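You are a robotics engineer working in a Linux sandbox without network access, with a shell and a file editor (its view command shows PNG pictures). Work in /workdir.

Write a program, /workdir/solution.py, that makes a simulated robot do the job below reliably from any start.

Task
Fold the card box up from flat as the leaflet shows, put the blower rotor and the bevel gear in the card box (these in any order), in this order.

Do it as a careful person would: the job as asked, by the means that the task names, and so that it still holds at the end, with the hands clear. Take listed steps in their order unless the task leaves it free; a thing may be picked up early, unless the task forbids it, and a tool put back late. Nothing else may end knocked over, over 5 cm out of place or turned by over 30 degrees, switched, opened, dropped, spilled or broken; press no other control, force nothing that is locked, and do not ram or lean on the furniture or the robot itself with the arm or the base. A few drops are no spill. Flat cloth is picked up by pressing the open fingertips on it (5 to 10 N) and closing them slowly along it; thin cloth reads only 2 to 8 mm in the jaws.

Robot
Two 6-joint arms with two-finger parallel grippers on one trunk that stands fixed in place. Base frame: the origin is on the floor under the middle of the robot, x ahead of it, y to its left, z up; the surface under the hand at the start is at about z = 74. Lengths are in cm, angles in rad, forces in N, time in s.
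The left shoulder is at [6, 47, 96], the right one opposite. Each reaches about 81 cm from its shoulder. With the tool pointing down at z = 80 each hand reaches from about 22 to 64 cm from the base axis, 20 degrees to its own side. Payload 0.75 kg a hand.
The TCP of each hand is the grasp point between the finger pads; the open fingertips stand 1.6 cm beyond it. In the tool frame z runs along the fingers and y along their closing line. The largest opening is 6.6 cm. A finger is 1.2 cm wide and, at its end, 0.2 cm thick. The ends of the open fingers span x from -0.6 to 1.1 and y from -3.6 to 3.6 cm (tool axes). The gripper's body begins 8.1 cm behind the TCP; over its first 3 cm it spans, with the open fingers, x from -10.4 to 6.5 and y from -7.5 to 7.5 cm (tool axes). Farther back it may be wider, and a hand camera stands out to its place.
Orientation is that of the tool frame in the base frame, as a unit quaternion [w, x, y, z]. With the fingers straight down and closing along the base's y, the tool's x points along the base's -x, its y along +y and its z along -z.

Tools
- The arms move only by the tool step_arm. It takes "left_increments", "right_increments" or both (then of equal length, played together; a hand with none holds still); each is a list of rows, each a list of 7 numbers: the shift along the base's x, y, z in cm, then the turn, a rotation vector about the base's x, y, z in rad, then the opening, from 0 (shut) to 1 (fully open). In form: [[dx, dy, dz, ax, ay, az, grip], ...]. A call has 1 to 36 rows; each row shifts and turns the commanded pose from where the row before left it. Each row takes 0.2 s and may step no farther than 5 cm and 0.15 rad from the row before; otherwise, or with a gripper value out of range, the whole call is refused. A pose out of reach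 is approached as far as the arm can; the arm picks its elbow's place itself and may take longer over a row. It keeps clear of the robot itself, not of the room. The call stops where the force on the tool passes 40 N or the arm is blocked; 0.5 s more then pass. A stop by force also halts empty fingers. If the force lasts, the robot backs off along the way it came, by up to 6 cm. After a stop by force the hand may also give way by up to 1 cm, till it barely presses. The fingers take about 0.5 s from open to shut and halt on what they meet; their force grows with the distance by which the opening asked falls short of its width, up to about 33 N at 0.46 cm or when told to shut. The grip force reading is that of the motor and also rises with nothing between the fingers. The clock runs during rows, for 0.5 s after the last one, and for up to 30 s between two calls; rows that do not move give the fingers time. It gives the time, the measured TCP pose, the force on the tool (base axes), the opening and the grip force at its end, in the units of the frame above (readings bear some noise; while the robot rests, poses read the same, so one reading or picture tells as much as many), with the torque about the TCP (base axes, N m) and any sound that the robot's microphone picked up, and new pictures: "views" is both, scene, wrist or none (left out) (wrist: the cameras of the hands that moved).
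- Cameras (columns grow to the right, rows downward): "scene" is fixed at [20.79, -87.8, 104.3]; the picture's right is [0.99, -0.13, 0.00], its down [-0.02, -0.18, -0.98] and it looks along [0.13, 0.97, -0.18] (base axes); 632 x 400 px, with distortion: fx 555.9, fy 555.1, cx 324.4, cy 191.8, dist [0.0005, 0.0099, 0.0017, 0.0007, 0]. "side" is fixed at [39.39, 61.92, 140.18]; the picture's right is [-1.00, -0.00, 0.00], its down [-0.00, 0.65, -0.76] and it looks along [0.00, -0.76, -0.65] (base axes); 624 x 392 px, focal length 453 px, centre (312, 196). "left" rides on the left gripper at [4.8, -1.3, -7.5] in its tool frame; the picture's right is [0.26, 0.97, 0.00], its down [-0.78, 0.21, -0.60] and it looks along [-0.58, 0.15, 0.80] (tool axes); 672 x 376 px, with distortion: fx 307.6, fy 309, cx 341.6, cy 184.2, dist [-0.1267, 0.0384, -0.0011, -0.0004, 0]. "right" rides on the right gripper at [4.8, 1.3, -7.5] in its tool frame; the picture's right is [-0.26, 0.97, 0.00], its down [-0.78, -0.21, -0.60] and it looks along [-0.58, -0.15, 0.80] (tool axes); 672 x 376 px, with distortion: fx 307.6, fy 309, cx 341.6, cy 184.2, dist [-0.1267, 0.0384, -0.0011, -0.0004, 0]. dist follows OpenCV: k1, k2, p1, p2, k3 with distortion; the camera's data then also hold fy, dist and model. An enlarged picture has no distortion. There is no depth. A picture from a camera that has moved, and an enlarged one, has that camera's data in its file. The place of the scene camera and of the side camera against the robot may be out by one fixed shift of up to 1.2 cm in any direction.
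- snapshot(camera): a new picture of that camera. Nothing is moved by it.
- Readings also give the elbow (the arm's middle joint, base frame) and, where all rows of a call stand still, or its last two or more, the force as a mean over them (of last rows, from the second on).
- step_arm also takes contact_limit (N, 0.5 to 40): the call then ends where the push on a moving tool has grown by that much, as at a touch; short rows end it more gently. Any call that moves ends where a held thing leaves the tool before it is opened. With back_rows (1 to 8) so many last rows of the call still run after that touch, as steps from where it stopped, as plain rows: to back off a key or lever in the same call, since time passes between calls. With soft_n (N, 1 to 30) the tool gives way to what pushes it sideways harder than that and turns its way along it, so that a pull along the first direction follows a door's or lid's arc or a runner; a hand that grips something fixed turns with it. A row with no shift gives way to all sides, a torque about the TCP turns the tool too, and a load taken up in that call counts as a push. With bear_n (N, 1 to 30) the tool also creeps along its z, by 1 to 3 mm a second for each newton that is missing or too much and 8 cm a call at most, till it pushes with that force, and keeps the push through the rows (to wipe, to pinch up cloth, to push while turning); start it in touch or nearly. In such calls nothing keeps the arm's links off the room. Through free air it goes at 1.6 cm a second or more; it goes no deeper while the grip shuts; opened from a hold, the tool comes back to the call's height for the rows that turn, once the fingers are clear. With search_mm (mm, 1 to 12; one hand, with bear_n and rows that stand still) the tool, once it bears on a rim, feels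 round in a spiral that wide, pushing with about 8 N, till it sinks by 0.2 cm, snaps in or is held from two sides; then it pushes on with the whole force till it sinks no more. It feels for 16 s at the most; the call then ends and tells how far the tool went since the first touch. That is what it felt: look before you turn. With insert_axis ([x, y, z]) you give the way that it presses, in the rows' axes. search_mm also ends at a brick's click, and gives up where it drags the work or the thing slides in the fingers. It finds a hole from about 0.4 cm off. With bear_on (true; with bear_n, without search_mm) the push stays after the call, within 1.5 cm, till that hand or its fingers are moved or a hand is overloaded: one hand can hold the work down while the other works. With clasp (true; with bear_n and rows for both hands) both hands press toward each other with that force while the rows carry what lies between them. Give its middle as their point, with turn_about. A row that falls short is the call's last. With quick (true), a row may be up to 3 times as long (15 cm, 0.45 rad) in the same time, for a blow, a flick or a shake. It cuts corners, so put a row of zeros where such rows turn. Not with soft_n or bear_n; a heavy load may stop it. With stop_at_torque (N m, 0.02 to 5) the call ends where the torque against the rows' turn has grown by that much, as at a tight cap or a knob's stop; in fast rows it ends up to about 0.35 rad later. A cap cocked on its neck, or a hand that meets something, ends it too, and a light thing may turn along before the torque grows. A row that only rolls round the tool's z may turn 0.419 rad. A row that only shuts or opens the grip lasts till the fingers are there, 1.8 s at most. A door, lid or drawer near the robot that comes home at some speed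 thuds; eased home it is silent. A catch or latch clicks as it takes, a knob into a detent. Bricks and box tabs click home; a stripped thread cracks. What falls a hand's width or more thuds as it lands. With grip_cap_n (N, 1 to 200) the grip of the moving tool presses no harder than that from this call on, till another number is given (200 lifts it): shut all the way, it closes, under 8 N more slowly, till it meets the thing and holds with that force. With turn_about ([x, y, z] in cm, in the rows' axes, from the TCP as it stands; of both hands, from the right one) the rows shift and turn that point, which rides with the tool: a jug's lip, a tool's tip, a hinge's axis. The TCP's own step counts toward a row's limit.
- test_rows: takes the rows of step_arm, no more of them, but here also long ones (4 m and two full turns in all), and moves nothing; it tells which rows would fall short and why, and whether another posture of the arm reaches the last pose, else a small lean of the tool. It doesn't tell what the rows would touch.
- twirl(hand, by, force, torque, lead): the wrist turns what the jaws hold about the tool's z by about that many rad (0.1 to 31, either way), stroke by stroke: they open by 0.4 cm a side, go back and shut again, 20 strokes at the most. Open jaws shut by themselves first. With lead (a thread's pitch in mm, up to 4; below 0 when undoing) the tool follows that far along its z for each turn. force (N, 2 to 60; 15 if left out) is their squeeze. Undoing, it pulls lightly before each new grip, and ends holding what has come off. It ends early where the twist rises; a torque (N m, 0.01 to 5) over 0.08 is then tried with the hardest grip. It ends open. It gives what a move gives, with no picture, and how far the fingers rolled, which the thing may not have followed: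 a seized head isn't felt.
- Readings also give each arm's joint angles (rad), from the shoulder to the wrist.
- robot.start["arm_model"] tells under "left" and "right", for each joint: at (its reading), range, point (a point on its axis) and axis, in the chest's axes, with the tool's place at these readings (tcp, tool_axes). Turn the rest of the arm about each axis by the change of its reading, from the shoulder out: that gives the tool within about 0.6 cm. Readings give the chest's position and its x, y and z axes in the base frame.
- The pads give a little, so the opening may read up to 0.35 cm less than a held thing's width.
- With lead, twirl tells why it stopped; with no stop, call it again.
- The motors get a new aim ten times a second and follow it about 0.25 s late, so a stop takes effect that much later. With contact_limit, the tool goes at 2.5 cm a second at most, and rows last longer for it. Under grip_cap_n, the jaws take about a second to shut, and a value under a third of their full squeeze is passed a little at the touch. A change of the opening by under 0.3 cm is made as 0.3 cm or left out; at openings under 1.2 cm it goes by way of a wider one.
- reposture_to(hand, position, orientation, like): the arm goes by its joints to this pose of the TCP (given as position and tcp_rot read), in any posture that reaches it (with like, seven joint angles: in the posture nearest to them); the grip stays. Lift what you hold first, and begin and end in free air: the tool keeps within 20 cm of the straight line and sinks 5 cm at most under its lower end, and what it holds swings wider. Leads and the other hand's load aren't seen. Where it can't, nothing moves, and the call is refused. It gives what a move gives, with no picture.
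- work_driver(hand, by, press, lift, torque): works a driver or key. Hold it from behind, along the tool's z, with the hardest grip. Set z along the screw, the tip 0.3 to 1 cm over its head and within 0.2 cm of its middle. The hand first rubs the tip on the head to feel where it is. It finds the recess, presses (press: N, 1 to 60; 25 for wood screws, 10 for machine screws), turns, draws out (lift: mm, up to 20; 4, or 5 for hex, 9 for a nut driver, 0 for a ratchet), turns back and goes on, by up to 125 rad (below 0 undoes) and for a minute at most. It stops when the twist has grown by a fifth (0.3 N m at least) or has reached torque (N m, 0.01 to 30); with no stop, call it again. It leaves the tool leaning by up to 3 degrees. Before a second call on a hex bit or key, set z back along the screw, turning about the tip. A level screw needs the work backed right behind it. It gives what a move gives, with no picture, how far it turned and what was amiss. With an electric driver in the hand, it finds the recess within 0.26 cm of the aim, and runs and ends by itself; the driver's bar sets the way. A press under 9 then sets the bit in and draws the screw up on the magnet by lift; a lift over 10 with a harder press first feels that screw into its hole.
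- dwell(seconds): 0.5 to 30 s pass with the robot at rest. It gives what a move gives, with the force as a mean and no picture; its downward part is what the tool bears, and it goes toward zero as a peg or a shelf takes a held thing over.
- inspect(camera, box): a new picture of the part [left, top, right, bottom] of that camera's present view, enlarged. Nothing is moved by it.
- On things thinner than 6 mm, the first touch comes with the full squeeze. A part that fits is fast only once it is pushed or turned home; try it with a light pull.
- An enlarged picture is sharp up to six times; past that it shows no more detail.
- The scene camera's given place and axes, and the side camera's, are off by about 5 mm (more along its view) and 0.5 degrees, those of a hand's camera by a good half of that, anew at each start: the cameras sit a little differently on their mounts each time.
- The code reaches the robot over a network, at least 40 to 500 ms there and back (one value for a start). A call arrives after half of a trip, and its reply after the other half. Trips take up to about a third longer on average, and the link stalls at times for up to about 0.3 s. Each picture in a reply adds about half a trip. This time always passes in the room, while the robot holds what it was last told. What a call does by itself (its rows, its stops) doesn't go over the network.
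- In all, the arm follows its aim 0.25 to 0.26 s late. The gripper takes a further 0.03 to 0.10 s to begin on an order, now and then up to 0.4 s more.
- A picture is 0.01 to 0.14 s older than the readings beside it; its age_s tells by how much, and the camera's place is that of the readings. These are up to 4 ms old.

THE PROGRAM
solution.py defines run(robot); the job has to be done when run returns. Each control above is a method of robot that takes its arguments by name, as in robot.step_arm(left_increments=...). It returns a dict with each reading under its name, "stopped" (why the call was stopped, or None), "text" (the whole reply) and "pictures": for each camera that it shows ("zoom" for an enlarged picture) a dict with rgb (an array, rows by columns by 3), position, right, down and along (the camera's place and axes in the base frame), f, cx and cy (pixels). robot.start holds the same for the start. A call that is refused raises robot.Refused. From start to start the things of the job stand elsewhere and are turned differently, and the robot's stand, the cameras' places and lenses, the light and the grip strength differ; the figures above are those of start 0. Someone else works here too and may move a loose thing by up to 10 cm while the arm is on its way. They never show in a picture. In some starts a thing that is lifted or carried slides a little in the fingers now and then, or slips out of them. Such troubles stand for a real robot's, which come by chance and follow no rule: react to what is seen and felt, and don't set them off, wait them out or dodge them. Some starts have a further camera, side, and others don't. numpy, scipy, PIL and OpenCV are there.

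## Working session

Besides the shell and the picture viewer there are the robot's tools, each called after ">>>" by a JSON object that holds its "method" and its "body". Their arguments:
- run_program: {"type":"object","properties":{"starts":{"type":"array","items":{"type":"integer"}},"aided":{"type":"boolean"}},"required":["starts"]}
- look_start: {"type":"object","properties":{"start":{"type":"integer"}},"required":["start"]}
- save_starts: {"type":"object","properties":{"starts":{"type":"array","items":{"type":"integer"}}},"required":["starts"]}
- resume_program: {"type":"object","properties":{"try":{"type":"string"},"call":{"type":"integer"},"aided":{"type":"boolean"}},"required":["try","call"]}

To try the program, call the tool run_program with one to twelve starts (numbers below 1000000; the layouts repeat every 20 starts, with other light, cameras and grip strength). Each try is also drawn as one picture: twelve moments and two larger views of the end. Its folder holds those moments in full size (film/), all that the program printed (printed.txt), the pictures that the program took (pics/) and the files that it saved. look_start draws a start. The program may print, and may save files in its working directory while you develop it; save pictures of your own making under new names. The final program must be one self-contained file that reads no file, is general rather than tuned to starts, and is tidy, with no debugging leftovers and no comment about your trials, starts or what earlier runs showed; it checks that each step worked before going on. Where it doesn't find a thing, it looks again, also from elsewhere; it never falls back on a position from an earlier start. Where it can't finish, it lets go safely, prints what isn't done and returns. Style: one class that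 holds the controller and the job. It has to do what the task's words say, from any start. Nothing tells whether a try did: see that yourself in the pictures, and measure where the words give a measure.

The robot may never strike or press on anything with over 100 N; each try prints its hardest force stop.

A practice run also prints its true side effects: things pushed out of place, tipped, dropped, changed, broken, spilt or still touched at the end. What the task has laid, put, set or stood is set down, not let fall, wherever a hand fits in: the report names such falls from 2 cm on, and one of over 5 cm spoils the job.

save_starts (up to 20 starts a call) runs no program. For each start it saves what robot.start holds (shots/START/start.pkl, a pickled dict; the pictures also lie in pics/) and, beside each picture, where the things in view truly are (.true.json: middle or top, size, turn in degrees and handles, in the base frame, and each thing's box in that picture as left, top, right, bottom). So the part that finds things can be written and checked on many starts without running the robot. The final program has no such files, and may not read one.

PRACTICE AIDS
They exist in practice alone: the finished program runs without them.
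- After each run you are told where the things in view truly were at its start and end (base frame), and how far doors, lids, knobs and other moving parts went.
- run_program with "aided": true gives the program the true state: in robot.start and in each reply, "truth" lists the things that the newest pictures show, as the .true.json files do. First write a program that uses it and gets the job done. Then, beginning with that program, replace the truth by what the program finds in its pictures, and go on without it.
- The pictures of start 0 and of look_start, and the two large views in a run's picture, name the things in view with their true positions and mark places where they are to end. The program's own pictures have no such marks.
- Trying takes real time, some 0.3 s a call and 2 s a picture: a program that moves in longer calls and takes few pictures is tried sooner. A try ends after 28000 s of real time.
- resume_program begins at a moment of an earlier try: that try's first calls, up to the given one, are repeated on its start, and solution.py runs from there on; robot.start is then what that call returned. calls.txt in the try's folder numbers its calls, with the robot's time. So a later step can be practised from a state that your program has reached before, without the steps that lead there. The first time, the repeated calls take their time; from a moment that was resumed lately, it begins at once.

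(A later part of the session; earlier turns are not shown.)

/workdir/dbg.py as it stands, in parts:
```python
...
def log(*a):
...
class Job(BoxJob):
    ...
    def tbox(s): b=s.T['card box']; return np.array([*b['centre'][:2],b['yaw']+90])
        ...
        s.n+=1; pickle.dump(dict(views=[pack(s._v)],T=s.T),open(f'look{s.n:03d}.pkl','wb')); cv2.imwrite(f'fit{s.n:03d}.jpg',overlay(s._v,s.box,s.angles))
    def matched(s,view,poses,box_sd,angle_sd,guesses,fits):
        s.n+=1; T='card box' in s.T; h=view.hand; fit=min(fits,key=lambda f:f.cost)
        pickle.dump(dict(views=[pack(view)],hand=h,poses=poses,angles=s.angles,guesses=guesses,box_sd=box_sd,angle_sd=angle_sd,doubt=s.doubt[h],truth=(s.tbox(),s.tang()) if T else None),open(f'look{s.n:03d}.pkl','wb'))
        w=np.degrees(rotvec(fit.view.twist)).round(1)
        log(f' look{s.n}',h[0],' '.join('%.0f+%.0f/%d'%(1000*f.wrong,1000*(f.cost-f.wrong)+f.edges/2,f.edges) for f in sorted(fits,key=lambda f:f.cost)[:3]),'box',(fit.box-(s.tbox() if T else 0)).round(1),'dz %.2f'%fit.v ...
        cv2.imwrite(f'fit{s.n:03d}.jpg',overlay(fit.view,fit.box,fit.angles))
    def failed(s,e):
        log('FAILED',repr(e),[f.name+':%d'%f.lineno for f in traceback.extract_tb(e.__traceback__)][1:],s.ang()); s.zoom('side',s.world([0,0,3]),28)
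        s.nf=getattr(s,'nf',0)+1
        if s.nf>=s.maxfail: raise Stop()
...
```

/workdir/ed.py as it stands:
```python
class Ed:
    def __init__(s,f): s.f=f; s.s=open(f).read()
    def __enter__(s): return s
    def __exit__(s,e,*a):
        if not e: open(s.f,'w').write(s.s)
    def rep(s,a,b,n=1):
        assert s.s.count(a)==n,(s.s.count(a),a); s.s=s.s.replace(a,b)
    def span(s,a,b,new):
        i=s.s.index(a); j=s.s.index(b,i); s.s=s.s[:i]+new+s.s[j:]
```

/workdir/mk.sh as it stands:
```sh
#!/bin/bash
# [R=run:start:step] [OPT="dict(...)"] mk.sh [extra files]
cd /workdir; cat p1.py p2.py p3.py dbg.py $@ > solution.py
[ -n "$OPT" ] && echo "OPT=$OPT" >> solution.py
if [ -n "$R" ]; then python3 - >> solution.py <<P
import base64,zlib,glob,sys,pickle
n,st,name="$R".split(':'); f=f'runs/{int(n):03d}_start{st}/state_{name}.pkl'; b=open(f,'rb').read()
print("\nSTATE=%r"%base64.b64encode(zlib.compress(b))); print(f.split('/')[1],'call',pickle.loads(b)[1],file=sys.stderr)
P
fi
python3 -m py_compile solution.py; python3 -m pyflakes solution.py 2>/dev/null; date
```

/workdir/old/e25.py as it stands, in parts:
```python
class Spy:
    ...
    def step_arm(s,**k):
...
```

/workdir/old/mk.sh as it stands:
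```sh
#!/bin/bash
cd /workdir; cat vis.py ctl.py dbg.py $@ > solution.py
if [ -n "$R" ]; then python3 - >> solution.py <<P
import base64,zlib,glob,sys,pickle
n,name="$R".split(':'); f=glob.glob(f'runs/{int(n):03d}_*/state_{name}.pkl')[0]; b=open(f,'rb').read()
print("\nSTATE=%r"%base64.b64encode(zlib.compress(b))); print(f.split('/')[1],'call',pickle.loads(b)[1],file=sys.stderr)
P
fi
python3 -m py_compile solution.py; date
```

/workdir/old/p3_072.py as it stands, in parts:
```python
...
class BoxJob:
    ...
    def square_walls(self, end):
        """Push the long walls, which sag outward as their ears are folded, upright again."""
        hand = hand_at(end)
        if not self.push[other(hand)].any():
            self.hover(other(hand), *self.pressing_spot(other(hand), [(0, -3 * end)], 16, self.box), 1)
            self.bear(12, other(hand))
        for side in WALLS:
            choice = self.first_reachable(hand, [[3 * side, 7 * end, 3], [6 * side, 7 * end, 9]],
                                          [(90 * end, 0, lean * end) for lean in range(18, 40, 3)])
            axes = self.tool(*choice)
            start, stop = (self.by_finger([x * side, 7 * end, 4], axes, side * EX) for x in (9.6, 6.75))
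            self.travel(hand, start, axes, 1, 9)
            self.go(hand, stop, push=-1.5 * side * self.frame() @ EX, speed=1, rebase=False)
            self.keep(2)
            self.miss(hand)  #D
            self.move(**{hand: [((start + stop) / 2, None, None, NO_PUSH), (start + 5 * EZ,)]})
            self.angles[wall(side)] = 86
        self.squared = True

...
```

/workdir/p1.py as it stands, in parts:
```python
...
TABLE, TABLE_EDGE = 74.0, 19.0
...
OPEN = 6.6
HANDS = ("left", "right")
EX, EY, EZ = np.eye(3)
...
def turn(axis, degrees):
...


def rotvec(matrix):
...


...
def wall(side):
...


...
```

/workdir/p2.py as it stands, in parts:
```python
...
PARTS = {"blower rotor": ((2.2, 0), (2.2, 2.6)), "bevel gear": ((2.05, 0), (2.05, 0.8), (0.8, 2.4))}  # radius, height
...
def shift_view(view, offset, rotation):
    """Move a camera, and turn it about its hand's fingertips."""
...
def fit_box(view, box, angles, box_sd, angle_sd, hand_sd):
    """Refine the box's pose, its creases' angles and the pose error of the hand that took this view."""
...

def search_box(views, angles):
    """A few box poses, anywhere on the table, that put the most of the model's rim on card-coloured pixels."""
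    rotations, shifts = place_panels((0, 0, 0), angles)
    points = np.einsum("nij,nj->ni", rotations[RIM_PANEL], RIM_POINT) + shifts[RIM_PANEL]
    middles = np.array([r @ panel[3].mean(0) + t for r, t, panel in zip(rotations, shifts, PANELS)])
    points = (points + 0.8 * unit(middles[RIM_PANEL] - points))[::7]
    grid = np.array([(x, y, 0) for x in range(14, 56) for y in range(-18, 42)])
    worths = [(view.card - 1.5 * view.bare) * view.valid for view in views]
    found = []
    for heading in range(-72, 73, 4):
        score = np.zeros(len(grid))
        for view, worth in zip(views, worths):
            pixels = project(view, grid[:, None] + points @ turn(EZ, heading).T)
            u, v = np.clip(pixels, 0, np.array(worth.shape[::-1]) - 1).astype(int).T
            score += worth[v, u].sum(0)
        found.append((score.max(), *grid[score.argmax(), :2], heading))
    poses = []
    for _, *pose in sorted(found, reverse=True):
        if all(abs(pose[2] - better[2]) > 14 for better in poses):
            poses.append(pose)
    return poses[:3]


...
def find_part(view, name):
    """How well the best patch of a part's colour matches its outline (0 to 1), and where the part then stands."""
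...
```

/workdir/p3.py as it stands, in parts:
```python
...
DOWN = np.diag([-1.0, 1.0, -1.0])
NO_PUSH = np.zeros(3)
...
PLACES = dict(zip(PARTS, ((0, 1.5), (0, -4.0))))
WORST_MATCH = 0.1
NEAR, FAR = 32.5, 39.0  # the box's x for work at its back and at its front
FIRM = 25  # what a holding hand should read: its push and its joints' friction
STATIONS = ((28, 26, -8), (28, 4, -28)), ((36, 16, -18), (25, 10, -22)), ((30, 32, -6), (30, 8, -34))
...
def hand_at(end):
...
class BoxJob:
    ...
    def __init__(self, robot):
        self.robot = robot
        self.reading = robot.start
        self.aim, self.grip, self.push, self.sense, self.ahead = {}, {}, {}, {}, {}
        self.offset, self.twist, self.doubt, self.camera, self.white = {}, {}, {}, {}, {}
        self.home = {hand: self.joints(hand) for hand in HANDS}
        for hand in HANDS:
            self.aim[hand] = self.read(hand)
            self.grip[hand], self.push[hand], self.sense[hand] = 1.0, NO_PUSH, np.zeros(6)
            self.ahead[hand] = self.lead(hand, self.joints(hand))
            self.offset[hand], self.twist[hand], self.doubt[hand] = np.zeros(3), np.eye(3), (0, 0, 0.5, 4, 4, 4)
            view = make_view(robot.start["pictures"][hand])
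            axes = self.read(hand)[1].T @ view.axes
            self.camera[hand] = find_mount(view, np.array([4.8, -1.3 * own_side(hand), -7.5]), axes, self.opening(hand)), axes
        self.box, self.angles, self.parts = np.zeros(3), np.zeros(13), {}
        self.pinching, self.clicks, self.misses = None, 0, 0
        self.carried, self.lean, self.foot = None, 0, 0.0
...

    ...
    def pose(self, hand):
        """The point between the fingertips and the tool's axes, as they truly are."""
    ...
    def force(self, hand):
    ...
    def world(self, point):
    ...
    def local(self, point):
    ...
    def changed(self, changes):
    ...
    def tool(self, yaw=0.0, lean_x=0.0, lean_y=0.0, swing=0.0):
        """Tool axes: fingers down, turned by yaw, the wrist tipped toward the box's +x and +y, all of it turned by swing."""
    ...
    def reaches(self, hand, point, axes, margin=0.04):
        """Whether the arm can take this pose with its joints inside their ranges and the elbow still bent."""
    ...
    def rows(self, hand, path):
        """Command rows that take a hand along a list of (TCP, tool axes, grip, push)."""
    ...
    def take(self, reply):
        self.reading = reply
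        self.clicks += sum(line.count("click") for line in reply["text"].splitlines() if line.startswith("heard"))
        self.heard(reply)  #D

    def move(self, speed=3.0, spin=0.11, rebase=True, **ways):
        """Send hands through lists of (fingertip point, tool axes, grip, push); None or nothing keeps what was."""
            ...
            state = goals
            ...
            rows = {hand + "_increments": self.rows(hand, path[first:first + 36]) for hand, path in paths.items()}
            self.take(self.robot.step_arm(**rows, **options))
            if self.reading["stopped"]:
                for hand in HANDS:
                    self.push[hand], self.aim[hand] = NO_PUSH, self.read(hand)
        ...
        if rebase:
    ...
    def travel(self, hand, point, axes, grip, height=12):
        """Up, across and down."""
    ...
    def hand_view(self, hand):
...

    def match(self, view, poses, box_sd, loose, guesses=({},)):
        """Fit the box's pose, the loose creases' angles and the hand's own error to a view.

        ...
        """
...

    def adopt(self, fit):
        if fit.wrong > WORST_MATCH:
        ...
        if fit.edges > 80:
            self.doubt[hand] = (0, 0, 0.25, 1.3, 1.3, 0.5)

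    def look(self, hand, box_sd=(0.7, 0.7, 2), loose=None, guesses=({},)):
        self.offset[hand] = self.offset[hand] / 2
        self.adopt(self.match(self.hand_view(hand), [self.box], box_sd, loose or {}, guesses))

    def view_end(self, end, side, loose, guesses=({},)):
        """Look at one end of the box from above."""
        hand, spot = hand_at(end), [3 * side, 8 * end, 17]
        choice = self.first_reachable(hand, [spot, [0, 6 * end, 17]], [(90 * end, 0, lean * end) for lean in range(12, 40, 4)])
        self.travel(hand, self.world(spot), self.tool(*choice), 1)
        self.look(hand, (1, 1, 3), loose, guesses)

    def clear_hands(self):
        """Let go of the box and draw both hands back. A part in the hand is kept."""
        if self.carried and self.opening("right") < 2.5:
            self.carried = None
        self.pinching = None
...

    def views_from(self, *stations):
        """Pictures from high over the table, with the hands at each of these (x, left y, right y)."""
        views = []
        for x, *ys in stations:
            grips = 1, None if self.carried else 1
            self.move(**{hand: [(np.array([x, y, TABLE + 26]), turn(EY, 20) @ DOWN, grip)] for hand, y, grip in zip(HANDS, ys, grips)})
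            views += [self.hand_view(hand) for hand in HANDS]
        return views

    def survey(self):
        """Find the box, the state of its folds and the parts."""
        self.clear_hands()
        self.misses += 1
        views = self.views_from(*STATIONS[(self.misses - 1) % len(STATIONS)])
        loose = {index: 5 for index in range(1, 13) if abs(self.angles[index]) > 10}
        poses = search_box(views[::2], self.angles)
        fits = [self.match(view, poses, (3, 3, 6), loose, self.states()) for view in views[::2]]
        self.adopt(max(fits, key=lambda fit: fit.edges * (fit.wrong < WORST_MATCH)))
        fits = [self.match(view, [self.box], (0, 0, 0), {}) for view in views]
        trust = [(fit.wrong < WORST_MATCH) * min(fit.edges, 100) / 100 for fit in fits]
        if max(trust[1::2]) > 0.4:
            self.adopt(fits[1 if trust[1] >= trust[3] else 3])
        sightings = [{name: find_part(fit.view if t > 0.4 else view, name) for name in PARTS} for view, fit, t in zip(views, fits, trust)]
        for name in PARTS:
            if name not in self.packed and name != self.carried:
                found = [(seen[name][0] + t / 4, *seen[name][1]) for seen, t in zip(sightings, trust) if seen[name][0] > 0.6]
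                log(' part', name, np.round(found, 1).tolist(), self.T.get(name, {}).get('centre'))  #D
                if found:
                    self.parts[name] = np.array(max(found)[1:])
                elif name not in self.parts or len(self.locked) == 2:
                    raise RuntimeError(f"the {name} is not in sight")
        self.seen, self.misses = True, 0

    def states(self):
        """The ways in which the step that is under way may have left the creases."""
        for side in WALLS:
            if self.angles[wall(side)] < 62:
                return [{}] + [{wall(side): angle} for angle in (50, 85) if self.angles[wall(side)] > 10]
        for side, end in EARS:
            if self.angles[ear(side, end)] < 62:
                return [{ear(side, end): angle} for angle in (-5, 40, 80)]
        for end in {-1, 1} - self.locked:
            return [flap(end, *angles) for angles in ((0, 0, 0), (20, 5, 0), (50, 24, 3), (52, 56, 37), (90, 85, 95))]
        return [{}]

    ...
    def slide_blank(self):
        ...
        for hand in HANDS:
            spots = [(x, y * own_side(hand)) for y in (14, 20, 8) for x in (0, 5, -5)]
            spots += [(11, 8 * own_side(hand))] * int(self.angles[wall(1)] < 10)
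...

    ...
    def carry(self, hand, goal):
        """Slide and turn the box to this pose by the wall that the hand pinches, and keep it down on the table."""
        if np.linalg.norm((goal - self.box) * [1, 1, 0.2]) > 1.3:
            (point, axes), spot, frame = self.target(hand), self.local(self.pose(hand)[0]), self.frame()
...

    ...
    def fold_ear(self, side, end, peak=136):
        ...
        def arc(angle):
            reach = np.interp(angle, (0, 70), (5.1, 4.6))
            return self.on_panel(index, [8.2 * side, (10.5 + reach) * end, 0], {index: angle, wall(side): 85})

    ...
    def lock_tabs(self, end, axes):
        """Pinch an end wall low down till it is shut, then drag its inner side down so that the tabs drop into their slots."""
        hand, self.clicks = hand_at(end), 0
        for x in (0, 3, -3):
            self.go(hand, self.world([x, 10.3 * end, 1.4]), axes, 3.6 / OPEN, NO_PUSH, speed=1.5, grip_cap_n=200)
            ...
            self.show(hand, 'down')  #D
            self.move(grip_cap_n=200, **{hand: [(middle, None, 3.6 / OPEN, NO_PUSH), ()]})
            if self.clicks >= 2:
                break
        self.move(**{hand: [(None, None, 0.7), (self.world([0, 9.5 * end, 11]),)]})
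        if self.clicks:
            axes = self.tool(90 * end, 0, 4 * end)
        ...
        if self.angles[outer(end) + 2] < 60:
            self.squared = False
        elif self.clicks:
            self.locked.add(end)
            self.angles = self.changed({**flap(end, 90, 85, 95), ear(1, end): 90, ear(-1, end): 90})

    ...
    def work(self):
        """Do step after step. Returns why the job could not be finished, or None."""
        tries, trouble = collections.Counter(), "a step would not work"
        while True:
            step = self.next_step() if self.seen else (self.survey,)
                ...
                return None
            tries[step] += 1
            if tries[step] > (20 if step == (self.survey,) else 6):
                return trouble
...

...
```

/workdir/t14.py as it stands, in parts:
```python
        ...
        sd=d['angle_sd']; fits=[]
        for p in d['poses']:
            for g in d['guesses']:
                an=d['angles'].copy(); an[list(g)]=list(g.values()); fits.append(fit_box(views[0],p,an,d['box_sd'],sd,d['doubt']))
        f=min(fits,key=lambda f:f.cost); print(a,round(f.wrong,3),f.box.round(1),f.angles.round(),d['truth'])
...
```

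```bash
cd /workdir && python3 - <<'E'
from ed import Ed
with Ed('p2.py') as e:
    e.rep("def search_box(",'''def align_fits(fits):
    """One view cannot tell the box's heading from the hand's; the line between the places of two views can."""
    tips = np.array([complex(*fit.view.pivot[:2]) for fit in fits])
    seen = (tips - [complex(*fit.box[:2]) for fit in fits]) * np.exp([-1j * math.radians(fit.box[2]) for fit in fits])
    heading = np.angle((tips[1] - tips[0]) / (seen[1] - seen[0]))
    middle = tips.mean() - seen.mean() * np.exp(1j * heading)
    for fit in fits:
        shift_view(fit.view, np.zeros(3), (heading - math.radians(fit.box[2])) * EZ)
        fit.box = np.array([middle.real, middle.imag, math.degrees(heading)])


def search_box(''')
    e.rep("    return poses[:3]","    return poses[:2]")
with Ed('p3.py') as e:
    e.rep("WORST_MATCH = 0.1\n","WORST_MATCH = 0.1\nFIRST_DOUBT, LATER_DOUBT = (0, 0, 0.5, 4, 4, 4), (0, 0, 0.25, 1.3, 1.3, 0.5)  # of a hand's place and turn\n")
    e.rep("np.eye(3), (0, 0, 0.5, 4, 4, 4)","np.eye(3), FIRST_DOUBT")
    e.rep("self.doubt[hand] = (0, 0, 0.25, 1.3, 1.3, 0.5)","self.doubt[hand] = LATER_DOUBT")
    e.span("    def match(self","    def adopt(",'''    def match(self, view, guesses, box_sd, loose):
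        """Fit the box's pose, the loose creases' angles and the hand's own error to a view.

        Each guess is a pose and some changed angles; the one that suits the picture best is returned.
        """
        angle_sd = np.zeros(13)
        angle_sd[list(loose)] = list(loose.values())
        fits = [fit_box(view, pose, self.changed(changes), box_sd, angle_sd, self.doubt[view.hand]) for pose, changes in guesses]
        self.matched(view, box_sd, angle_sd, guesses, fits)  #D
        return min(fits, key=lambda fit: fit.cost)

''')
    e.rep("self.adopt(self.match(self.hand_view(hand), [self.box], box_sd, loose or {}, guesses))","self.adopt(self.match(self.hand_view(hand), [(self.box, guess) for guess in guesses], box_sd, loose or {}))")
    e.span("        poses = search_box(views[::2]","        trust = ",'''        guesses = [(pose, state) for state in self.states() for pose in search_box(views[::2], self.changed(state))]
        fits = [self.match(view, guesses, (5, 5, 20), loose) for view in views[::2]]
        if self.angles[wall(1)] < 62 and all(fit.wrong < WORST_MATCH and fit.edges > 80 for fit in fits):
            align_fits(fits)
            self.doubt["right"] = FIRST_DOUBT
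        self.adopt(min(fits, key=lambda fit: fit.wrong - fit.edges / 2000))
        fits = [fits[0], *(self.match(view, [(self.box, {})], (0, 0, 0), {}) for view in views[1::2]), fits[1]]
        views = [views[0], views[1], views[3], views[2]]
''')
    e.rep("""        if max(trust[1::2]) > 0.4:
            self.adopt(fits[1 if trust[1] >= trust[3] else 3])
""","""        if max(trust[1:3]) > 0.4:
            self.adopt(fits[1 if trust[1] >= trust[2] else 2])
""")
    e.rep("""        for end in {-1, 1} - self.locked:
""","""        for end in sorted({-1, 1} - self.locked):
""")
    e.span("    def view_end(","    def clear_hands(",'''    def view_end(self, end, side, loose, guesses=({},)):
        """Look at one end of the box from above."""
        hand = hand_at(end)
        for y, lean in itertools.product((8, 11, 14), range(12, 37, 4)):
            spot, axes = self.world([3 * side, y * end, 17]), self.tool(90 * end, 0, lean * end)
            if self.reaches(hand, spot - 1.5 * end * EY, axes):
                break
        self.travel(hand, spot, axes, 1)
        self.look(hand, (1, 1, 3), loose, guesses)

''')
    e.rep("for y in (14, 20, 8) for x in (0, 5, -5)]","for y in (14, 20, 8) for x in (0, 5, -2.5, -5)]")
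    e.rep("* [1, 1, 0.2]) > 1.3:","* [1, 1, 0.3]) > 1.7:")
    e.rep("""self.move(grip_cap_n=200, **{hand: [(middle, None, 3.6 / OPEN, NO_PUSH), ()]})
            if self.clicks >= 2:""","""self.move(**{hand: [(None, None, 3.6 / OPEN), (), (), (None, None, None, NO_PUSH), (middle,)]})
            if self.clicks[end] >= 2:""")
    e.rep("""        hand, self.clicks = hand_at(end), 0
""","""        hand = hand_at(end)
""")
    e.rep("""self.move(**{hand: [(None, None, 0.7), (self.world([0, 9.5 * end, 11]),)]})
        if self.clicks:""","""self.move(grip_cap_n=200, **{hand: [(None, None, 0.7), (self.world([0, 9.5 * end, 11]),)]})
        if self.clicks[end]:""")
    e.rep("""            self.squared = False
        elif self.clicks:
""","""            self.squared, self.clicks[end] = False, 0
        elif self.clicks[end] or self.tries[self.roll_flap, end] > 2:
""")
    e.rep("""        self.clicks += sum(""","""        self.clicks[1 if self.locked else -1] += sum(""")
    e.rep("""self.pinching, self.clicks, self.misses = None, 0, 0""","""self.pinching, self.misses, self.clicks, self.tries = None, 0, collections.Counter(), collections.Counter()""")
    e.rep("""        tries, trouble = collections.Counter(), "a step would not work"
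""","""        trouble = "a step would not work"
""")
    e.rep("""            tries[step] += 1
            if tries[step] > (20 if step == (self.survey,) else 6):""","""            name = step[0].__name__, *step[1:]
            self.tries[name] += 1
            if self.tries[name] > {"survey": 24, "straighten": 10}.get(name[0], 6):""")
    e.rep("self.tries[self.roll_flap, end]",'self.tries["roll_flap", end]')
with Ed('dbg.py') as e:
    e.rep("def matched(s,view,poses,box_sd","def matched(s,view,box_sd"); e.rep("poses=poses,","")
with Ed('t14.py') as e:
    e.rep("""        for p in d['poses']:
            for g in d['guesses']:
""","""        for p,g in d['guesses']:
""")
E
sed -n '/def survey/,/def states/p' p3.py; sed -n '/^STEP 17/,$p' runs/075_start1/log.txt | cut -c1-200;  sed -n '/^STEP 5/,/^STEP 6/p' runs/075_start17/log.txt | cut -c1-200
```

```text
    def survey(self):
        """Find the box, the state of its folds and the parts."""
        self.clear_hands()
        self.misses += 1
        views = self.views_from(*STATIONS[(self.misses - 1) % len(STATIONS)])
        loose = {index: 5 for index in range(1, 13) if abs(self.angles[index]) > 10}
        guesses = [(pose, state) for state in self.states() for pose in search_box(views[::2], self.changed(state))]
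        fits = [self.match(view, guesses, (5, 5, 20), loose) for view in views[::2]]
        if self.angles[wall(1)] < 62 and all(fit.wrong < WORST_MATCH and fit.edges > 80 for fit in fits):
            align_fits(fits)
            self.doubt["right"] = FIRST_DOUBT
        self.adopt(min(fits, key=lambda fit: fit.wrong - fit.edges / 2000))
        fits = [fits[0], *(self.match(view, [(self.box, {})], (0, 0, 0), {}) for view in views[1::2]), fits[1]]
        views = [views[0], views[1], views[3], views[2]]
        trust = [(fit.wrong < WORST_MATCH) * min(fit.edges, 100) / 100 for fit in fits]
        if max(trust[1:3]) > 0.4:
            self.adopt(fits[1 if trust[1] >= trust[2] else 2])
        sightings = [{name: find_part(fit.view if t > 0.4 else view, name) for name in PARTS} for view, fit, t in zip(views, fits, trust)]
        for name in PARTS:
            if name not in self.packed and name != self.carried:
                found = [(seen[name][0] + t / 4, *seen[name][1]) for seen, t in zip(sightings, trust) if seen[name][0] > 0.6]
                log(' part', name, np.round(found, 1).tolist(), self.T.get(name, {}).get('centre'))  #D
                if found:
                    self.parts[name] = np.array(max(found)[1:])
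                elif name not in self.parts or len(self.locked) == 2:
                    raise RuntimeError(f"the {name} is not in sight")
        self.seen, self.misses = True, 0

    def states(self):
STEP 17 fold_ear 1 1 call 243 t346 | F78 B85 rf-11 lf84 rb-8 lb-8 box[38.8 17.5  5. ] t0
 hold [  0.     0.   -23.87] t346 r [ 2.7 -9.1  0.4] F [ 2.  2. 26.] op 0.0/26 | F78 B85 rf-11 lf84 rb-8 lb-8 box[38.8 17.5  5. ] t0
 axes left (90, 0, 12)
 look55 l 34+153/115 box [-0.8  0.7 -5.9] dz -0.08 w [-4.9  2.3 -2.3] F79 B82 rf-8 lf81 rb-8 lb-7
 axes left (90, -12, 12, 0)
   m[-0.5 -0.1 -0.1] [7 0 -3] [3.9 15.6 2.0] H[-0.4 -0.5 -0.0] [1 3 26] [1.0 -8.9 0.4] F78 B85 rf-11 lf84 rb-8 lb9 box[38.8 17.5  5. ] t0
   m[-0.3 -0.2 -0.1] [6 0 -3] [2.1 13.7 2.1] H[-0.4 -0.5 -0.0] [1 3 25] [1.0 -9.0 0.4] F78 B85 rf-11 lf84 rb-8 lb51 box[38.8 17.5  5. ] t0
   m[-0.2 0.0 -0.1] [-1 3 0] [1.1 10.9 1.9] H[-0.4 -0.5 -0.0] [1 1 27] [1.0 -9.0 0.4] F78 B87 rf-11 lf90 rb-8 lb87 box[38.9 17.5  4. ] t0
   m[0.5 -0.4 0.2] [-3 4 1] [2.1 7.4 2.3] H[-0.3 -0.6 -0.0] [1 2 28] [1.0 -9.1 0.4] F78 B77 rf-11 lf84 rb-8 lb44 box[39.8 17.6 -1. ] t0
 axes left (90, 0, 12)
 look56 l 15+142/87 18+160/87 15+162/83 box [-0.9  0.6 -5.1] dz -0.23 w [-4.4  2.5 -2.2] F79 B75 rf-8 lf81 rb-8 lb43
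STEP 18 fold_ear 1 1 call 255 t372 | F77 B77 rf-11 lf73 rb-8 lb44 box[39.8 17.6 -1. ] t0
 hold [  0.     0.   -23.87] t372 r [ 2.8 -9.5  0.4] F [ 1.  2. 27.] op 0.0/26 | F77 B77 rf-11 lf73 rb-8 lb44 box[39.8 17.6 -1. ] t0
 axes left (90, 0, 12)
 look57 l 17+127/94 box [-0.9  0.7 -5. ] dz -0.14 w [-4.7  2.3 -2.2] F78 B75 rf-8 lf81 rb-8 lb43
 axes left (90, -12, 12, 0)
   m[-0.7 -0.5 -0.3] [6 -1 -3] [3.3 15.3 1.9] H[-0.3 -0.6 -0.0] [2 1 28] [1.0 -9.1 0.4] F77 B78 rf-11 lf73 rb-8 lb44 box[39.8 17.6 -1. ] t0
   m[-0.5 -0.6 -0.1] [5 -0 -4] [1.6 13.2 2.0] H[-0.3 -0.6 -0.0] [2 2 28] [1.0 -9.1 0.4] F77 B78 rf-11 lf73 rb-8 lb61 box[39.8 17.6 -1. ] t0
   m[0.0 -0.6 -0.0] [6 -1 -3] [1.3 10.2 2.0] H[-0.3 -0.6 -0.0] [1 2 28] [1.0 -9.1 0.4] F77 B80 rf-11 lf73 rb-8 lb95 box[39.8 17.6 -1. ] t0
   m[0.3 -0.4 0.0] [-6 3 1] [3.4 7.2 2.1] H[-0.3 -0.6 -0.0] [1 3 27] [1.0 -9.1 0.4] F77 B78 rf-11 lf73 rb-8 lb136 box[39.8 17.6 -1. ] t0
 axes left (90, 0, 12)
 look58 l 17+148/95 23+157/88 53+155/83 box [-0.8  0.8 -4.9] dz -0.17 w [-4.6  2.2 -2.2] F78 B74 rf-8 lf81 rb-8 lb80
STEP 19 fold_ear -1 -1 call 267 t399 | F77 B77 rf-11 lf73 rb-8 lb82 box[39.8 17.5 -1. ] t0
 axes left (90, 1, 18)
 look59 l 22+167/100 box [-0.7  0.4 -5.7] dz 0.00 w [-4.6  2.3 -2.2] F79 B74 rf-8 lf81 rb-8 lb80
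 pinched t407 l [6.8 3.3 3.2] F [-5.  2.  2.] op 0.2/33 | F77 B89 rf-11 lf73 rb-8 lb82 box[40.8 18.2  0. ] t0
 carried t409 l [6.8 3.4 3.3] F [ 4. -3.  2.] op 0.2/33 | F77 B90 rf-11 lf73 rb-8 lb82 box[39.3 19.3  7. ] t0
 axes right (-90, 0, -36)
 look60 r 19+191/102 box [-0.1  0.3 -2.1] dz 0.31 w [ 2.7  1.9 -4.3] F76 B85 rf-10 lf81 rb-8 lb80
 axes right (-70, 12, -32, -20)
   m[0.7 0.0 0.4] [-5 -7 1] [-3.6 -15.1 3.1] H[-0.0 0.2 0.1] [3 -2 3] [6.0 3.1 3.3] F84 B90 rf21 lf73 rb-8 lb82 box[39.2 19.4  7. ] t0
   m[0.4 0.2 0.4] [-6 -7 2] [-2.2 -12.9 2.9] H[0.0 0.3 0.0] [3 -2 3] [6.1 3.1 3.3] F84 B91 rf64 lf73 rb-8 lb82 box[39.2 19.4  8. ] t0
   m[0.1 0.4 0.4] [-7 -8 2] [-1.7 -9.6 2.8] H[-0.0 0.3 0.0] [2 -2 2] [6.0 3.2 3.3] F83 B90 rf107 lf73 rb-8 lb82 box[39.2 19.4  7. ] t0
   m[-0.8 0.7 0.3] [-6 -10 2] [-4.6 -6.2 2.6] H[-0.0 0.3 0.0] [3 -2 5] [6.0 3.2 3.3] F79 B90 rf149 lf73 rb-8 lb82 box[39.2 19.4  7. ] t0
 unreachable right [[-3, -8, 17], [0, -6, 17]] (-90, 0, -12) [39.1  19.59  4.9 ]
FAILED RuntimeError('the work lies out of reach') ['fold_ear:992', 'view_end:700', 'first_reachable:562'] F78 B90 rf89 lf73 rb-8 lb82 box[39.1 19.5  7. ] t0
 pic 61
stop
STEP 5 raise_wall 1 call 60 t85 | B21 rf1 box[34.1 16.  -2. ] t0
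 hover right (-1.2, -9.2) 28
 look18 r 13+215/98 box [-1.1  0.4  3.5] dz 0.38 w [ 1.8  2.3 -2.4] B20
  # ['stops so far: 1, the hardest at 40 N', 'stopped in row 1 (right hand): the force on the tool passed its limit at 40 N (the readings are from after the stop); the commanded pose is now the measur
FAILED RuntimeError('a move was stopped') ['raise_wall:906', 'hold:806', 'move:616'] B21 rf1 box[34.1 16.1 -2. ] t0
 pic 19
STEP 6 survey  call 69 t98 | B21 rf1 box[34.1 16.1 -2. ] t0
```

```bash
cd /workdir && python3 - <<'E'
from ed import Ed
with Ed('p3.py') as e:
    e.rep("(5.1, 4.6)","(5.0, 4.35)")
    e.rep("""            self.take(self.robot.step_arm(**rows, **options))
""","""            self.take(self.robot.step_arm(**rows, **options))
            self.trail(rows)  #D
""")
    e.span("    def views_from(","    def states(",'''    def views_from(self, *stations):
        """Pictures from high over the table, with the hands at each of these (x, left y, right y)."""
        views = {hand: [] for hand in HANDS}
        for x, *ys in stations:
            grips = 1, None if self.carried else 1
            self.move(**{hand: [(np.array([x, y, TABLE + 26]), turn(EY, 20) @ DOWN, grip)] for hand, y, grip in zip(HANDS, ys, grips)})
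            for hand in HANDS:
                views[hand].append(self.hand_view(hand))
        return views["left"], views["right"]

    def survey(self):
        """Find the box, the state of its folds and the parts."""
        self.clear_hands()
        self.misses += 1
        left, right = self.views_from(*STATIONS[(self.misses - 1) % len(STATIONS)])
        loose = {index: 5 for index in range(1, 13) if abs(self.angles[index]) > 10}
        guesses = [(pose, state) for state in self.states() for pose in search_box(left, self.changed(state))]
        fits = [self.match(view, guesses, (5, 5, 20), loose) for view in left]
        if self.angles[wall(1)] < 62 and all(fit.wrong < WORST_MATCH and fit.edges > 80 for fit in fits):
            align_fits(fits)
            self.doubt["right"] = FIRST_DOUBT
            log(' aligned', fits[0].box - self.tbox() if self.T else 0, np.degrees(rotvec(fits[0].view.twist)))  #D
        self.adopt(min(fits, key=lambda fit: fit.wrong - fit.edges / 2000))
        fits += [self.match(view, [(self.box, {})], (0, 0, 0), {}) for view in right]
        trust = [(fit.wrong < WORST_MATCH) * min(fit.edges / 100, 1) for fit in fits]
        if max(trust[2:]) > 0.4:
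            self.adopt(fits[2 + np.argmax(trust[2:])])
        views = [fit.view if share > 0.4 else view for view, fit, share in zip(left + right, fits, trust)]
        for name in PARTS:
            if name not in self.packed and name != self.carried:
                found = [(*find_part(view, name), share) for view, share in zip(views, trust)]
                score, place, _ = max(found, key=lambda sight: (sight[0] > 0.6, sight[0] + sight[2] / 4))
                log(' part', name, score, place, self.T.get(name, {}).get('centre'))  #D
                if score > 0.6:
                    self.parts[name] = place
                elif name not in self.parts or len(self.locked) == 2:
                    raise RuntimeError(f"the {name} is not in sight")
        self.seen, self.misses = True, 0

''')
with Ed('dbg.py') as e:
    e.rep("    def failed(s,e):\n","""    def trail(s,rows):
        s._tr=(getattr(s,'_tr',[])+['    ~'+' '.join(f"{k[0]} n{len(v)} d{np.sum(v,0)[:3].round(1)} max{np.abs(np.array(v)[:,:3]).max():.1f} F{s.force(k[:-11]).round()} push{s.push[k[:-11]].round()} at{s.local(s.pose(k[:-11])[0]).round(1)}" for k,v in rows.items())])[-5:]
    def failed(s,e):
        if 'stopped' in str(e): log('\\n'.join(s._tr))
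""")
E
OPT="dict(maxfail=3,maxrep=3,tmax=1000)" ./mk.sh
```

```text
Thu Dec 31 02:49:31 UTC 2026
```

>>> {"method": "run_program", "body": {"starts": [0,1,13,3], "aided": true}}

```text
start 0: the program ran to its end; ended at 644 s after 373 calls; force stops 2, the hardest at 47 N; side effects: none; picture: runs/076_start0/film.png
truly, at the start (base frame, cm): card box middle [35.4, 0.5, 74.1], turned -54.0 degrees; blower rotor middle [32.0, -25.2, 75.7], turned -102.0 degrees; card box inside top [35.7, 0.7, 74.3], turned -54.0 degrees; bevel gear middle [39.9, -26.9, 75.6], turned -102.0 degrees; order tray middle [35.9, -26.0, 74.6], turned -102.0 degrees; folded teal t-shirt middle [57.2, -40.0, 79.2], turned -90.0 degrees; folded teal t-shirt middle [58.3, -40.1, 77.1], turned -89.0 degrees; folded teal t-shirt middle [57.4, -39.8, 75.0], turned -91.0 degrees; card box right front ear middle [35.5, -16.1, 74.1], turned to 0.0 degrees (shut 90.0, open 0.0); card box right inner wall middle [47.7, -16.4, 74.1], turned to 0.0 degrees (shut 90.0, open 0.0); card box left outer wall middle [27.1, 11.8, 74.1], turned to 0.0 degrees (shut 90.0, open 0.0); card box right wall top middle [45.7, -13.6, 74.1], turned to 0.0 degrees (shut 90.0, open 0.0); card box left front ear middle [19.6, 5.7, 74.1], turned to 0.0 degrees (shut 90.0, open 0.0); card box front wall middle [27.5, -5.3, 74.1], turned to 0.0 degrees (shut 90.0, open 0.0); card box left wall top middle [25.0, 14.6, 74.1], turned to 0.0 degrees (shut 90.0, open 0.0); card box right outer wall middle [43.7, -10.8, 74.1], turned to 0.0 degrees (shut 90.0, open 0.0)
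truly, at the end (base frame, cm): card box middle [32.1, 6.5, 74.1], turned -90.0 degrees; blower rotor middle [32.5, 8.0, 75.6], turned -104.0 degrees; card box inside top [32.5, 6.5, 74.3], turned -90.0 degrees; bevel gear middle [32.4, 2.5, 75.5], turned -102.0 degrees; card box left wall top middle [32.0, 17.1, 80.5], turned to 83.9 degrees (shut 90.0, open 0.0); card box left outer wall middle [32.0, 17.4, 77.3], turned to 89.6 degrees (shut 90.0, open 0.0); card box left front ear middle [28.1, 17.0, 77.4], turned to 89.5 degrees (shut 90.0, open 0.0); card box left inner wall middle [32.0, 16.7, 77.4], turned to 95.4 degrees (shut 90.0, open 0.0); card box left back ear middle [35.8, 17.1, 77.3], turned to 89.6 degrees (shut 90.0, open 0.0); order tray middle [34.4, -25.9, 74.6], turned -102.0 degrees; card box right wall top middle [32.2, -4.0, 80.5], turned to 86.5 degrees (shut 90.0, open 0.0); card box front wall middle [25.2, 6.5, 77.3], turned to 85.8 degrees (shut 90.0, open 0.0); card box back wall middle [38.9, 6.6, 77.3], turned to 87.3 degrees (shut 90.0, open 0.0); card box right outer wall middle [32.2, -4.3, 77.3], turned to 89.5 degrees (shut 90.0, open 0.0); card box right front ear middle [28.3, -4.0, 77.4], turned to 89.5 degrees (shut 90.0, open 0.0); card box right inner wall middle [32.2, -3.6, 77.4], turned to 92.8 degrees (shut 90.0, open 0.0)
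truly, parts that move: card box right front ear turns from 90 (shut) to 0 (open) degrees: 0 at the start, -5 to 154.5 on the way, 89.5 at the end; card box right inner wall turns from 90 (shut) to 0 (open) degrees: 0 at the start, 0 to 110.7 on the way, 92.8 at the end; card box left outer wall turns from 90 (shut) to 0 (open) degrees: 0 at the start, 0 to 90.4 on the way, 89.6 at the end; card box right wall top turns from 90 (shut) to 0 (open) degrees: 0 at the start, 0 to 94 on the way, 86.5 at the end; card box left front ear turns from 90 (shut) to 0 (open) degrees: 0 at the start, -5 to 142.9 on the way, 89.5 at the end; card box front wall turns from 90 (shut) to 0 (open) degrees: 0 at the start, 0 to 137.2 on the way, 85.8 at the end; card box left wall top turns from 90 (shut) to 0 (open) degrees: 0 at the start, 0 to 97.4 on the way, 83.9 at the end; card box right outer wall turns from 90 (shut) to 0 (open) degrees: 0 at the start, 0 to 90.5 on the way, 89.5 at the end
The box is folded and both parts are in it.

start 1: the program ran to its end; ended at 437 s after 284 calls; force stops 0; side effects: om box back is still touched; picture: runs/076_start1/film.png
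truly, at the start (base frame, cm): card box middle [38.7, 23.0, 74.1], turned -101.0 degrees; blower rotor middle [25.9, -7.7, 75.7], turned -149.0 degrees; card box inside top [39.1, 22.9, 74.3], turned -101.0 degrees; bevel gear middle [30.0, -14.5, 75.6], turned -149.0 degrees; card box right inner wall middle [34.8, 2.4, 74.1], turned to 0.0 degrees (shut 90.0, open 0.0); order tray middle [28.0, -11.1, 74.6], turned -149.0 degrees; card box right wall top middle [35.4, 5.8, 74.1], turned to 0.0 degrees (shut 90.0, open 0.0); card box right outer wall middle [36.1, 9.2, 74.1], turned to 0.0 degrees (shut 90.0, open 0.0); card box right back ear middle [45.7, 7.9, 74.1], turned to 0.0 degrees (shut 90.0, open 0.0); card box left outer wall middle [41.4, 36.7, 74.1], turned to 0.0 degrees (shut 90.0, open 0.0); card box left wall top middle [42.1, 40.1, 74.1], turned to 0.0 degrees (shut 90.0, open 0.0); card box right front ear middle [26.7, 11.6, 74.1], turned to 0.0 degrees (shut 90.0, open 0.0); card box left front ear middle [31.8, 38.0, 74.1], turned to 0.0 degrees (shut 90.0, open 0.0); card box left inner wall middle [42.7, 43.5, 74.1], turned to 0.0 degrees (shut 90.0, open 0.0); card box left back ear middle [50.8, 34.4, 74.1], turned to 0.0 degrees (shut 90.0, open 0.0); card box front wall middle [29.1, 24.8, 74.1], turned to 0.0 degrees (shut 90.0, open 0.0)
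truly, at the end (base frame, cm): card box middle [34.3, 23.6, 74.2], turned -86.0 degrees; blower rotor middle [25.9, -7.7, 75.7], turned -149.0 degrees; card box inside top [34.7, 23.6, 74.3], turned -86.0 degrees; bevel gear middle [30.0, -14.5, 75.6], turned -149.0 degrees; card box back wall middle [40.9, 24.0, 77.3], turned to 89.8 degrees (shut 90.0, open 0.0); card box left back ear middle [37.2, 34.8, 77.2], turned to 80.7 degrees (shut 90.0, open 0.0); card box left outer wall middle [33.3, 37.5, 74.2], turned to 0.0 degrees (shut 90.0, open 0.0); card box left front ear middle [28.8, 34.3, 77.9], turned to 78.1 degrees (shut 90.0, open 0.0); card box front wall middle [26.7, 23.1, 77.2], turned to 73.3 degrees (shut 90.0, open 0.0); card box left wall top middle [33.1, 41.0, 74.2], turned to 0.1 degrees (shut 90.0, open 0.0); card box right front ear middle [30.3, 12.6, 77.9], turned to 87.0 degrees (shut 90.0, open 0.0); card box right back ear middle [41.8, 10.6, 77.2], turned to -0.7 degrees (shut 90.0, open 0.0); card box left inner wall middle [32.9, 44.4, 74.2], turned to -0.0 degrees (shut 90.0, open 0.0); card box right outer wall middle [35.2, 9.6, 74.2], turned to -0.0 degrees (shut 90.0, open 0.0); card box right wall top middle [35.4, 6.1, 74.2], turned to 0.2 degrees (shut 90.0, open 0.0); card box right inner wall middle [35.6, 2.7, 74.2], turned to -0.0 degrees (shut 90.0, open 0.0)
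truly, parts that move: card box right inner wall turns from 90 (shut) to 0 (open) degrees: 0 at the start, 0 to 0 on the way, -0 at the end; card box right wall top turns from 90 (shut) to 0 (open) degrees: 0 at the start, 0 to 0.3 on the way, 0.2 at the end; card box right outer wall turns from 90 (shut) to 0 (open) degrees: 0 at the start, -0.1 to 2 on the way, -0 at the end; card box right back ear turns from 90 (shut) to 0 (open) degrees: 0 at the start, -14.6 to 0 on the way, -0.7 at the end; card box left outer wall turns from 90 (shut) to 0 (open) degrees: 0 at the start, 0 to 0.5 on the way, 0 at the end; card box left wall top turns from 90 (shut) to 0 (open) degrees: 0 at the start, 0 to 0.2 on the way, 0.1 at the end; card box right front ear turns from 90 (shut) to 0 (open) degrees: 0 at the start, -1.7 to 147.1 on the way, 87 at the end; card box left front ear turns from 90 (shut) to 0 (open) degrees: 0 at the start, -1.7 to 138.6 on the way, 78.1 at the end

start 13: the program ran to its end; ended at 666 s after 384 calls; force stops 0; side effects: om tray was pushed out of place; picture: runs/076_start13/film.png
truly, at the start (base frame, cm): card box middle [35.3, 26.6, 74.1], turned -66.0 degrees; blower rotor middle [22.0, -6.6, 75.7], turned -100.0 degrees; card box inside top [35.6, 26.8, 74.3], turned -66.0 degrees; bevel gear middle [29.9, -7.9, 75.6], turned -100.0 degrees; order tray middle [25.9, -7.2, 74.6], turned -100.0 degrees; card box right front ear middle [31.9, 10.4, 74.1], turned to 0.0 degrees (shut 90.0, open 0.0); card box left back ear middle [38.6, 42.9, 74.1], turned to 0.0 degrees (shut 90.0, open 0.0); card box left outer wall middle [29.5, 39.4, 74.1], turned to 0.0 degrees (shut 90.0, open 0.0); card box left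 wall top middle [28.1, 42.6, 74.1], turned to 0.0 degrees (shut 90.0, open 0.0); card box right inner wall middle [43.8, 7.6, 74.1], turned to 0.0 degrees (shut 90.0, open 0.0); card box right wall top middle [42.4, 10.7, 74.1], turned to 0.0 degrees (shut 90.0, open 0.0); card box back wall middle [44.2, 30.7, 74.1], turned to 0.0 degrees (shut 90.0, open 0.0); card box left inner wall middle [26.7, 45.7, 74.1], turned to 0.0 degrees (shut 90.0, open 0.0); card box right outer wall middle [41.0, 13.9, 74.1], turned to 0.0 degrees (shut 90.0, open 0.0); card box front wall middle [26.3, 22.6, 74.1], turned to 0.0 degrees (shut 90.0, open 0.0); card box left front ear middle [20.9, 35.0, 74.1], turned to 0.0 degrees (shut 90.0, open 0.0)
truly, at the end (base frame, cm): card box middle [31.5, 10.0, 74.1], turned -90.0 degrees; blower rotor middle [19.7, -15.0, 75.7], turned -112.0 degrees; card box inside top [31.9, 10.0, 74.3], turned -90.0 degrees; bevel gear middle [27.1, -17.9, 75.6], turned -112.0 degrees; order tray middle [23.2, -16.9, 74.6], turned -113.0 degrees; card box left wall top middle [31.4, 20.5, 80.5], turned to 86.0 degrees (shut 90.0, open 0.0); card box left outer wall middle [31.4, 20.8, 77.3], turned to 89.5 degrees (shut 90.0, open 0.0); card box left front ear middle [27.5, 20.5, 77.4], turned to 89.5 degrees (shut 90.0, open 0.0); card box left inner wall middle [31.4, 20.1, 77.4], turned to 93.3 degrees (shut 90.0, open 0.0); card box left back ear middle [35.2, 20.5, 77.2], turned to 89.6 degrees (shut 90.0, open 0.0); card box right front ear middle [27.5, -0.5, 77.4], turned to 89.6 degrees (shut 90.0, open 0.0); card box right wall top middle [31.5, -0.5, 80.5], turned to 80.5 degrees (shut 90.0, open 0.0); card box right outer wall middle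 [31.5, -0.9, 77.3], turned to 89.6 degrees (shut 90.0, open 0.0); card box right inner wall middle [31.5, -0.2, 77.5], turned to 98.7 degrees (shut 90.0, open 0.0); card box right back ear middle [35.2, -0.5, 77.2], turned to 89.6 degrees (shut 90.0, open 0.0); card box front wall middle [24.5, 10.0, 77.3], turned to 84.8 degrees (shut 90.0, open 0.0)
truly, parts that move: card box right front ear turns from 90 (shut) to 0 (open) degrees: 0 at the start, -12.6 to 157.3 on the way, 89.6 at the end; card box left back ear turns from 90 (shut) to 0 (open) degrees: 0 at the start, -14.6 to 148.7 on the way, 89.6 at the end; card box left outer wall turns from 90 (shut) to 0 (open) degrees: 0 at the start, -0.1 to 90.4 on the way, 89.5 at the end; card box left wall top turns from 90 (shut) to 0 (open) degrees: 0 at the start, 0 to 92.2 on the way, 86 at the end; card box right inner wall turns from 90 (shut) to 0 (open) degrees: 0 at the start, -0.4 to 109.5 on the way, 98.7 at the end; card box right wall top turns from 90 (shut) to 0 (open) degrees: 0 at the start, -0.7 to 95.4 on the way, 80.5 at the end; card box back wall turns from 90 (shut) to 0 (open) degrees: 0 at the start, 0 to 141.9 on the way, 88.9 at the end; card box left inner wall turns from 90 (shut) to 0 (open) degrees: 0 at the start, 0 to 107 on the way, 93.3 at the end

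start 3: the program ran to its end; ended at 820 s after 388 calls; force stops 0; side effects: om tray was pushed out of place; picture: runs/076_start3/film.png
truly, at the start (base frame, cm): card box middle [26.0, 19.8, 74.1], turned -66.0 degrees; blower rotor middle [25.2, -20.2, 75.7], turned -3.0 degrees; card box inside top [26.4, 19.9, 74.3], turned -66.0 degrees; bevel gear middle [25.6, -12.2, 75.6], turned -3.0 degrees; card box back wall middle [35.0, 23.8, 74.1], turned to 0.0 degrees (shut 90.0, open 0.0); card box left back ear middle [29.3, 36.0, 74.1], turned to 0.0 degrees (shut 90.0, open 0.0); card box left outer wall middle [20.3, 32.5, 74.1], turned to 0.0 degrees (shut 90.0, open 0.0); card box left wall top middle [18.9, 35.7, 74.1], turned to 0.0 degrees (shut 90.0, open 0.0); order tray middle [25.4, -16.2, 74.6], turned -3.0 degrees; card box right back ear middle [40.4, 11.4, 74.1], turned to 0.0 degrees (shut 90.0, open 0.0); card box right inner wall middle [34.6, 0.7, 74.1], turned to 0.0 degrees (shut 90.0, open 0.0); card box left inner wall middle [17.4, 38.8, 74.1], turned to 0.0 degrees (shut 90.0, open 0.0); card box right wall top middle [33.2, 3.8, 74.1], turned to 0.0 degrees (shut 90.0, open 0.0); box leaflet middle [63.5, 19.4, 87.3], turned -107.0 degrees; card box right outer wall middle [31.7, 7.0, 74.1], turned to 0.0 degrees (shut 90.0, open 0.0); card box right front ear middle [22.7, 3.5, 74.1], turned to 0.0 degrees (shut 90.0, open 0.0)
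truly, at the end (base frame, cm): card box middle [32.4, 6.8, 74.1], turned -91.0 degrees; blower rotor middle [24.0, -26.8, 75.7], turned -7.0 degrees; card box inside top [32.8, 6.8, 74.3], turned -91.0 degrees; bevel gear middle [25.0, -18.9, 75.6], turned -7.0 degrees; order tray middle [24.4, -23.2, 74.6], turned -8.0 degrees; card box left wall top middle [32.6, 17.3, 80.5], turned to 86.5 degrees (shut 90.0, open 0.0); card box left outer wall middle [32.6, 17.6, 77.3], turned to 89.5 degrees (shut 90.0, open 0.0); card box left inner wall middle [32.6, 16.9, 77.4], turned to 92.9 degrees (shut 90.0, open 0.0); card box left front ear middle [28.7, 17.4, 77.4], turned to 89.5 degrees (shut 90.0, open 0.0); card box left back ear middle [36.3, 17.2, 77.2], turned to 89.6 degrees (shut 90.0, open 0.0); card box right front ear middle [28.2, -3.6, 77.4], turned to 89.5 degrees (shut 90.0, open 0.0); card box right outer wall middle [32.1, -4.1, 77.3], turned to 89.5 degrees (shut 90.0, open 0.0); card box right wall top middle [32.1, -3.7, 80.5], turned to 88.8 degrees (shut 90.0, open 0.0); card box right inner wall middle [32.1, -3.3, 77.4], turned to 90.5 degrees (shut 90.0, open 0.0); card box right back ear middle [35.8, -3.8, 77.2], turned to 89.6 degrees (shut 90.0, open 0.0); card box front wall middle [25.5, 6.9, 77.3], turned to 85.8 degrees (shut 90.0, open 0.0)
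truly, parts that move: card box back wall turns from 90 (shut) to 0 (open) degrees: 0 at the start, 0 to 144 on the way, 89.7 at the end; card box left back ear turns from 90 (shut) to 0 (open) degrees: 0 at the start, -21.2 to 152.8 on the way, 89.6 at the end; card box left outer wall turns from 90 (shut) to 0 (open) degrees: 0 at the start, -6.9 to 90.4 on the way, 89.5 at the end; card box left wall top turns from 90 (shut) to 0 (open) degrees: 0 at the start, -2.5 to 97.6 on the way, 86.5 at the end; card box right back ear turns from 90 (shut) to 0 (open) degrees: 0 at the start, -21.2 to 153.5 on the way, 89.6 at the end; card box right inner wall turns from 90 (shut) to 0 (open) degrees: 0 at the start, -3 to 109.5 on the way, 90.5 at the end; card box left inner wall turns from 90 (shut) to 0 (open) degrees: 0 at the start, -2 to 109.3 on the way, 92.9 at the end; card box right wall top turns from 90 (shut) to 0 (open) degrees: 0 at the start, -3.4 to 98.8 on the way, 88.8 at the end
```

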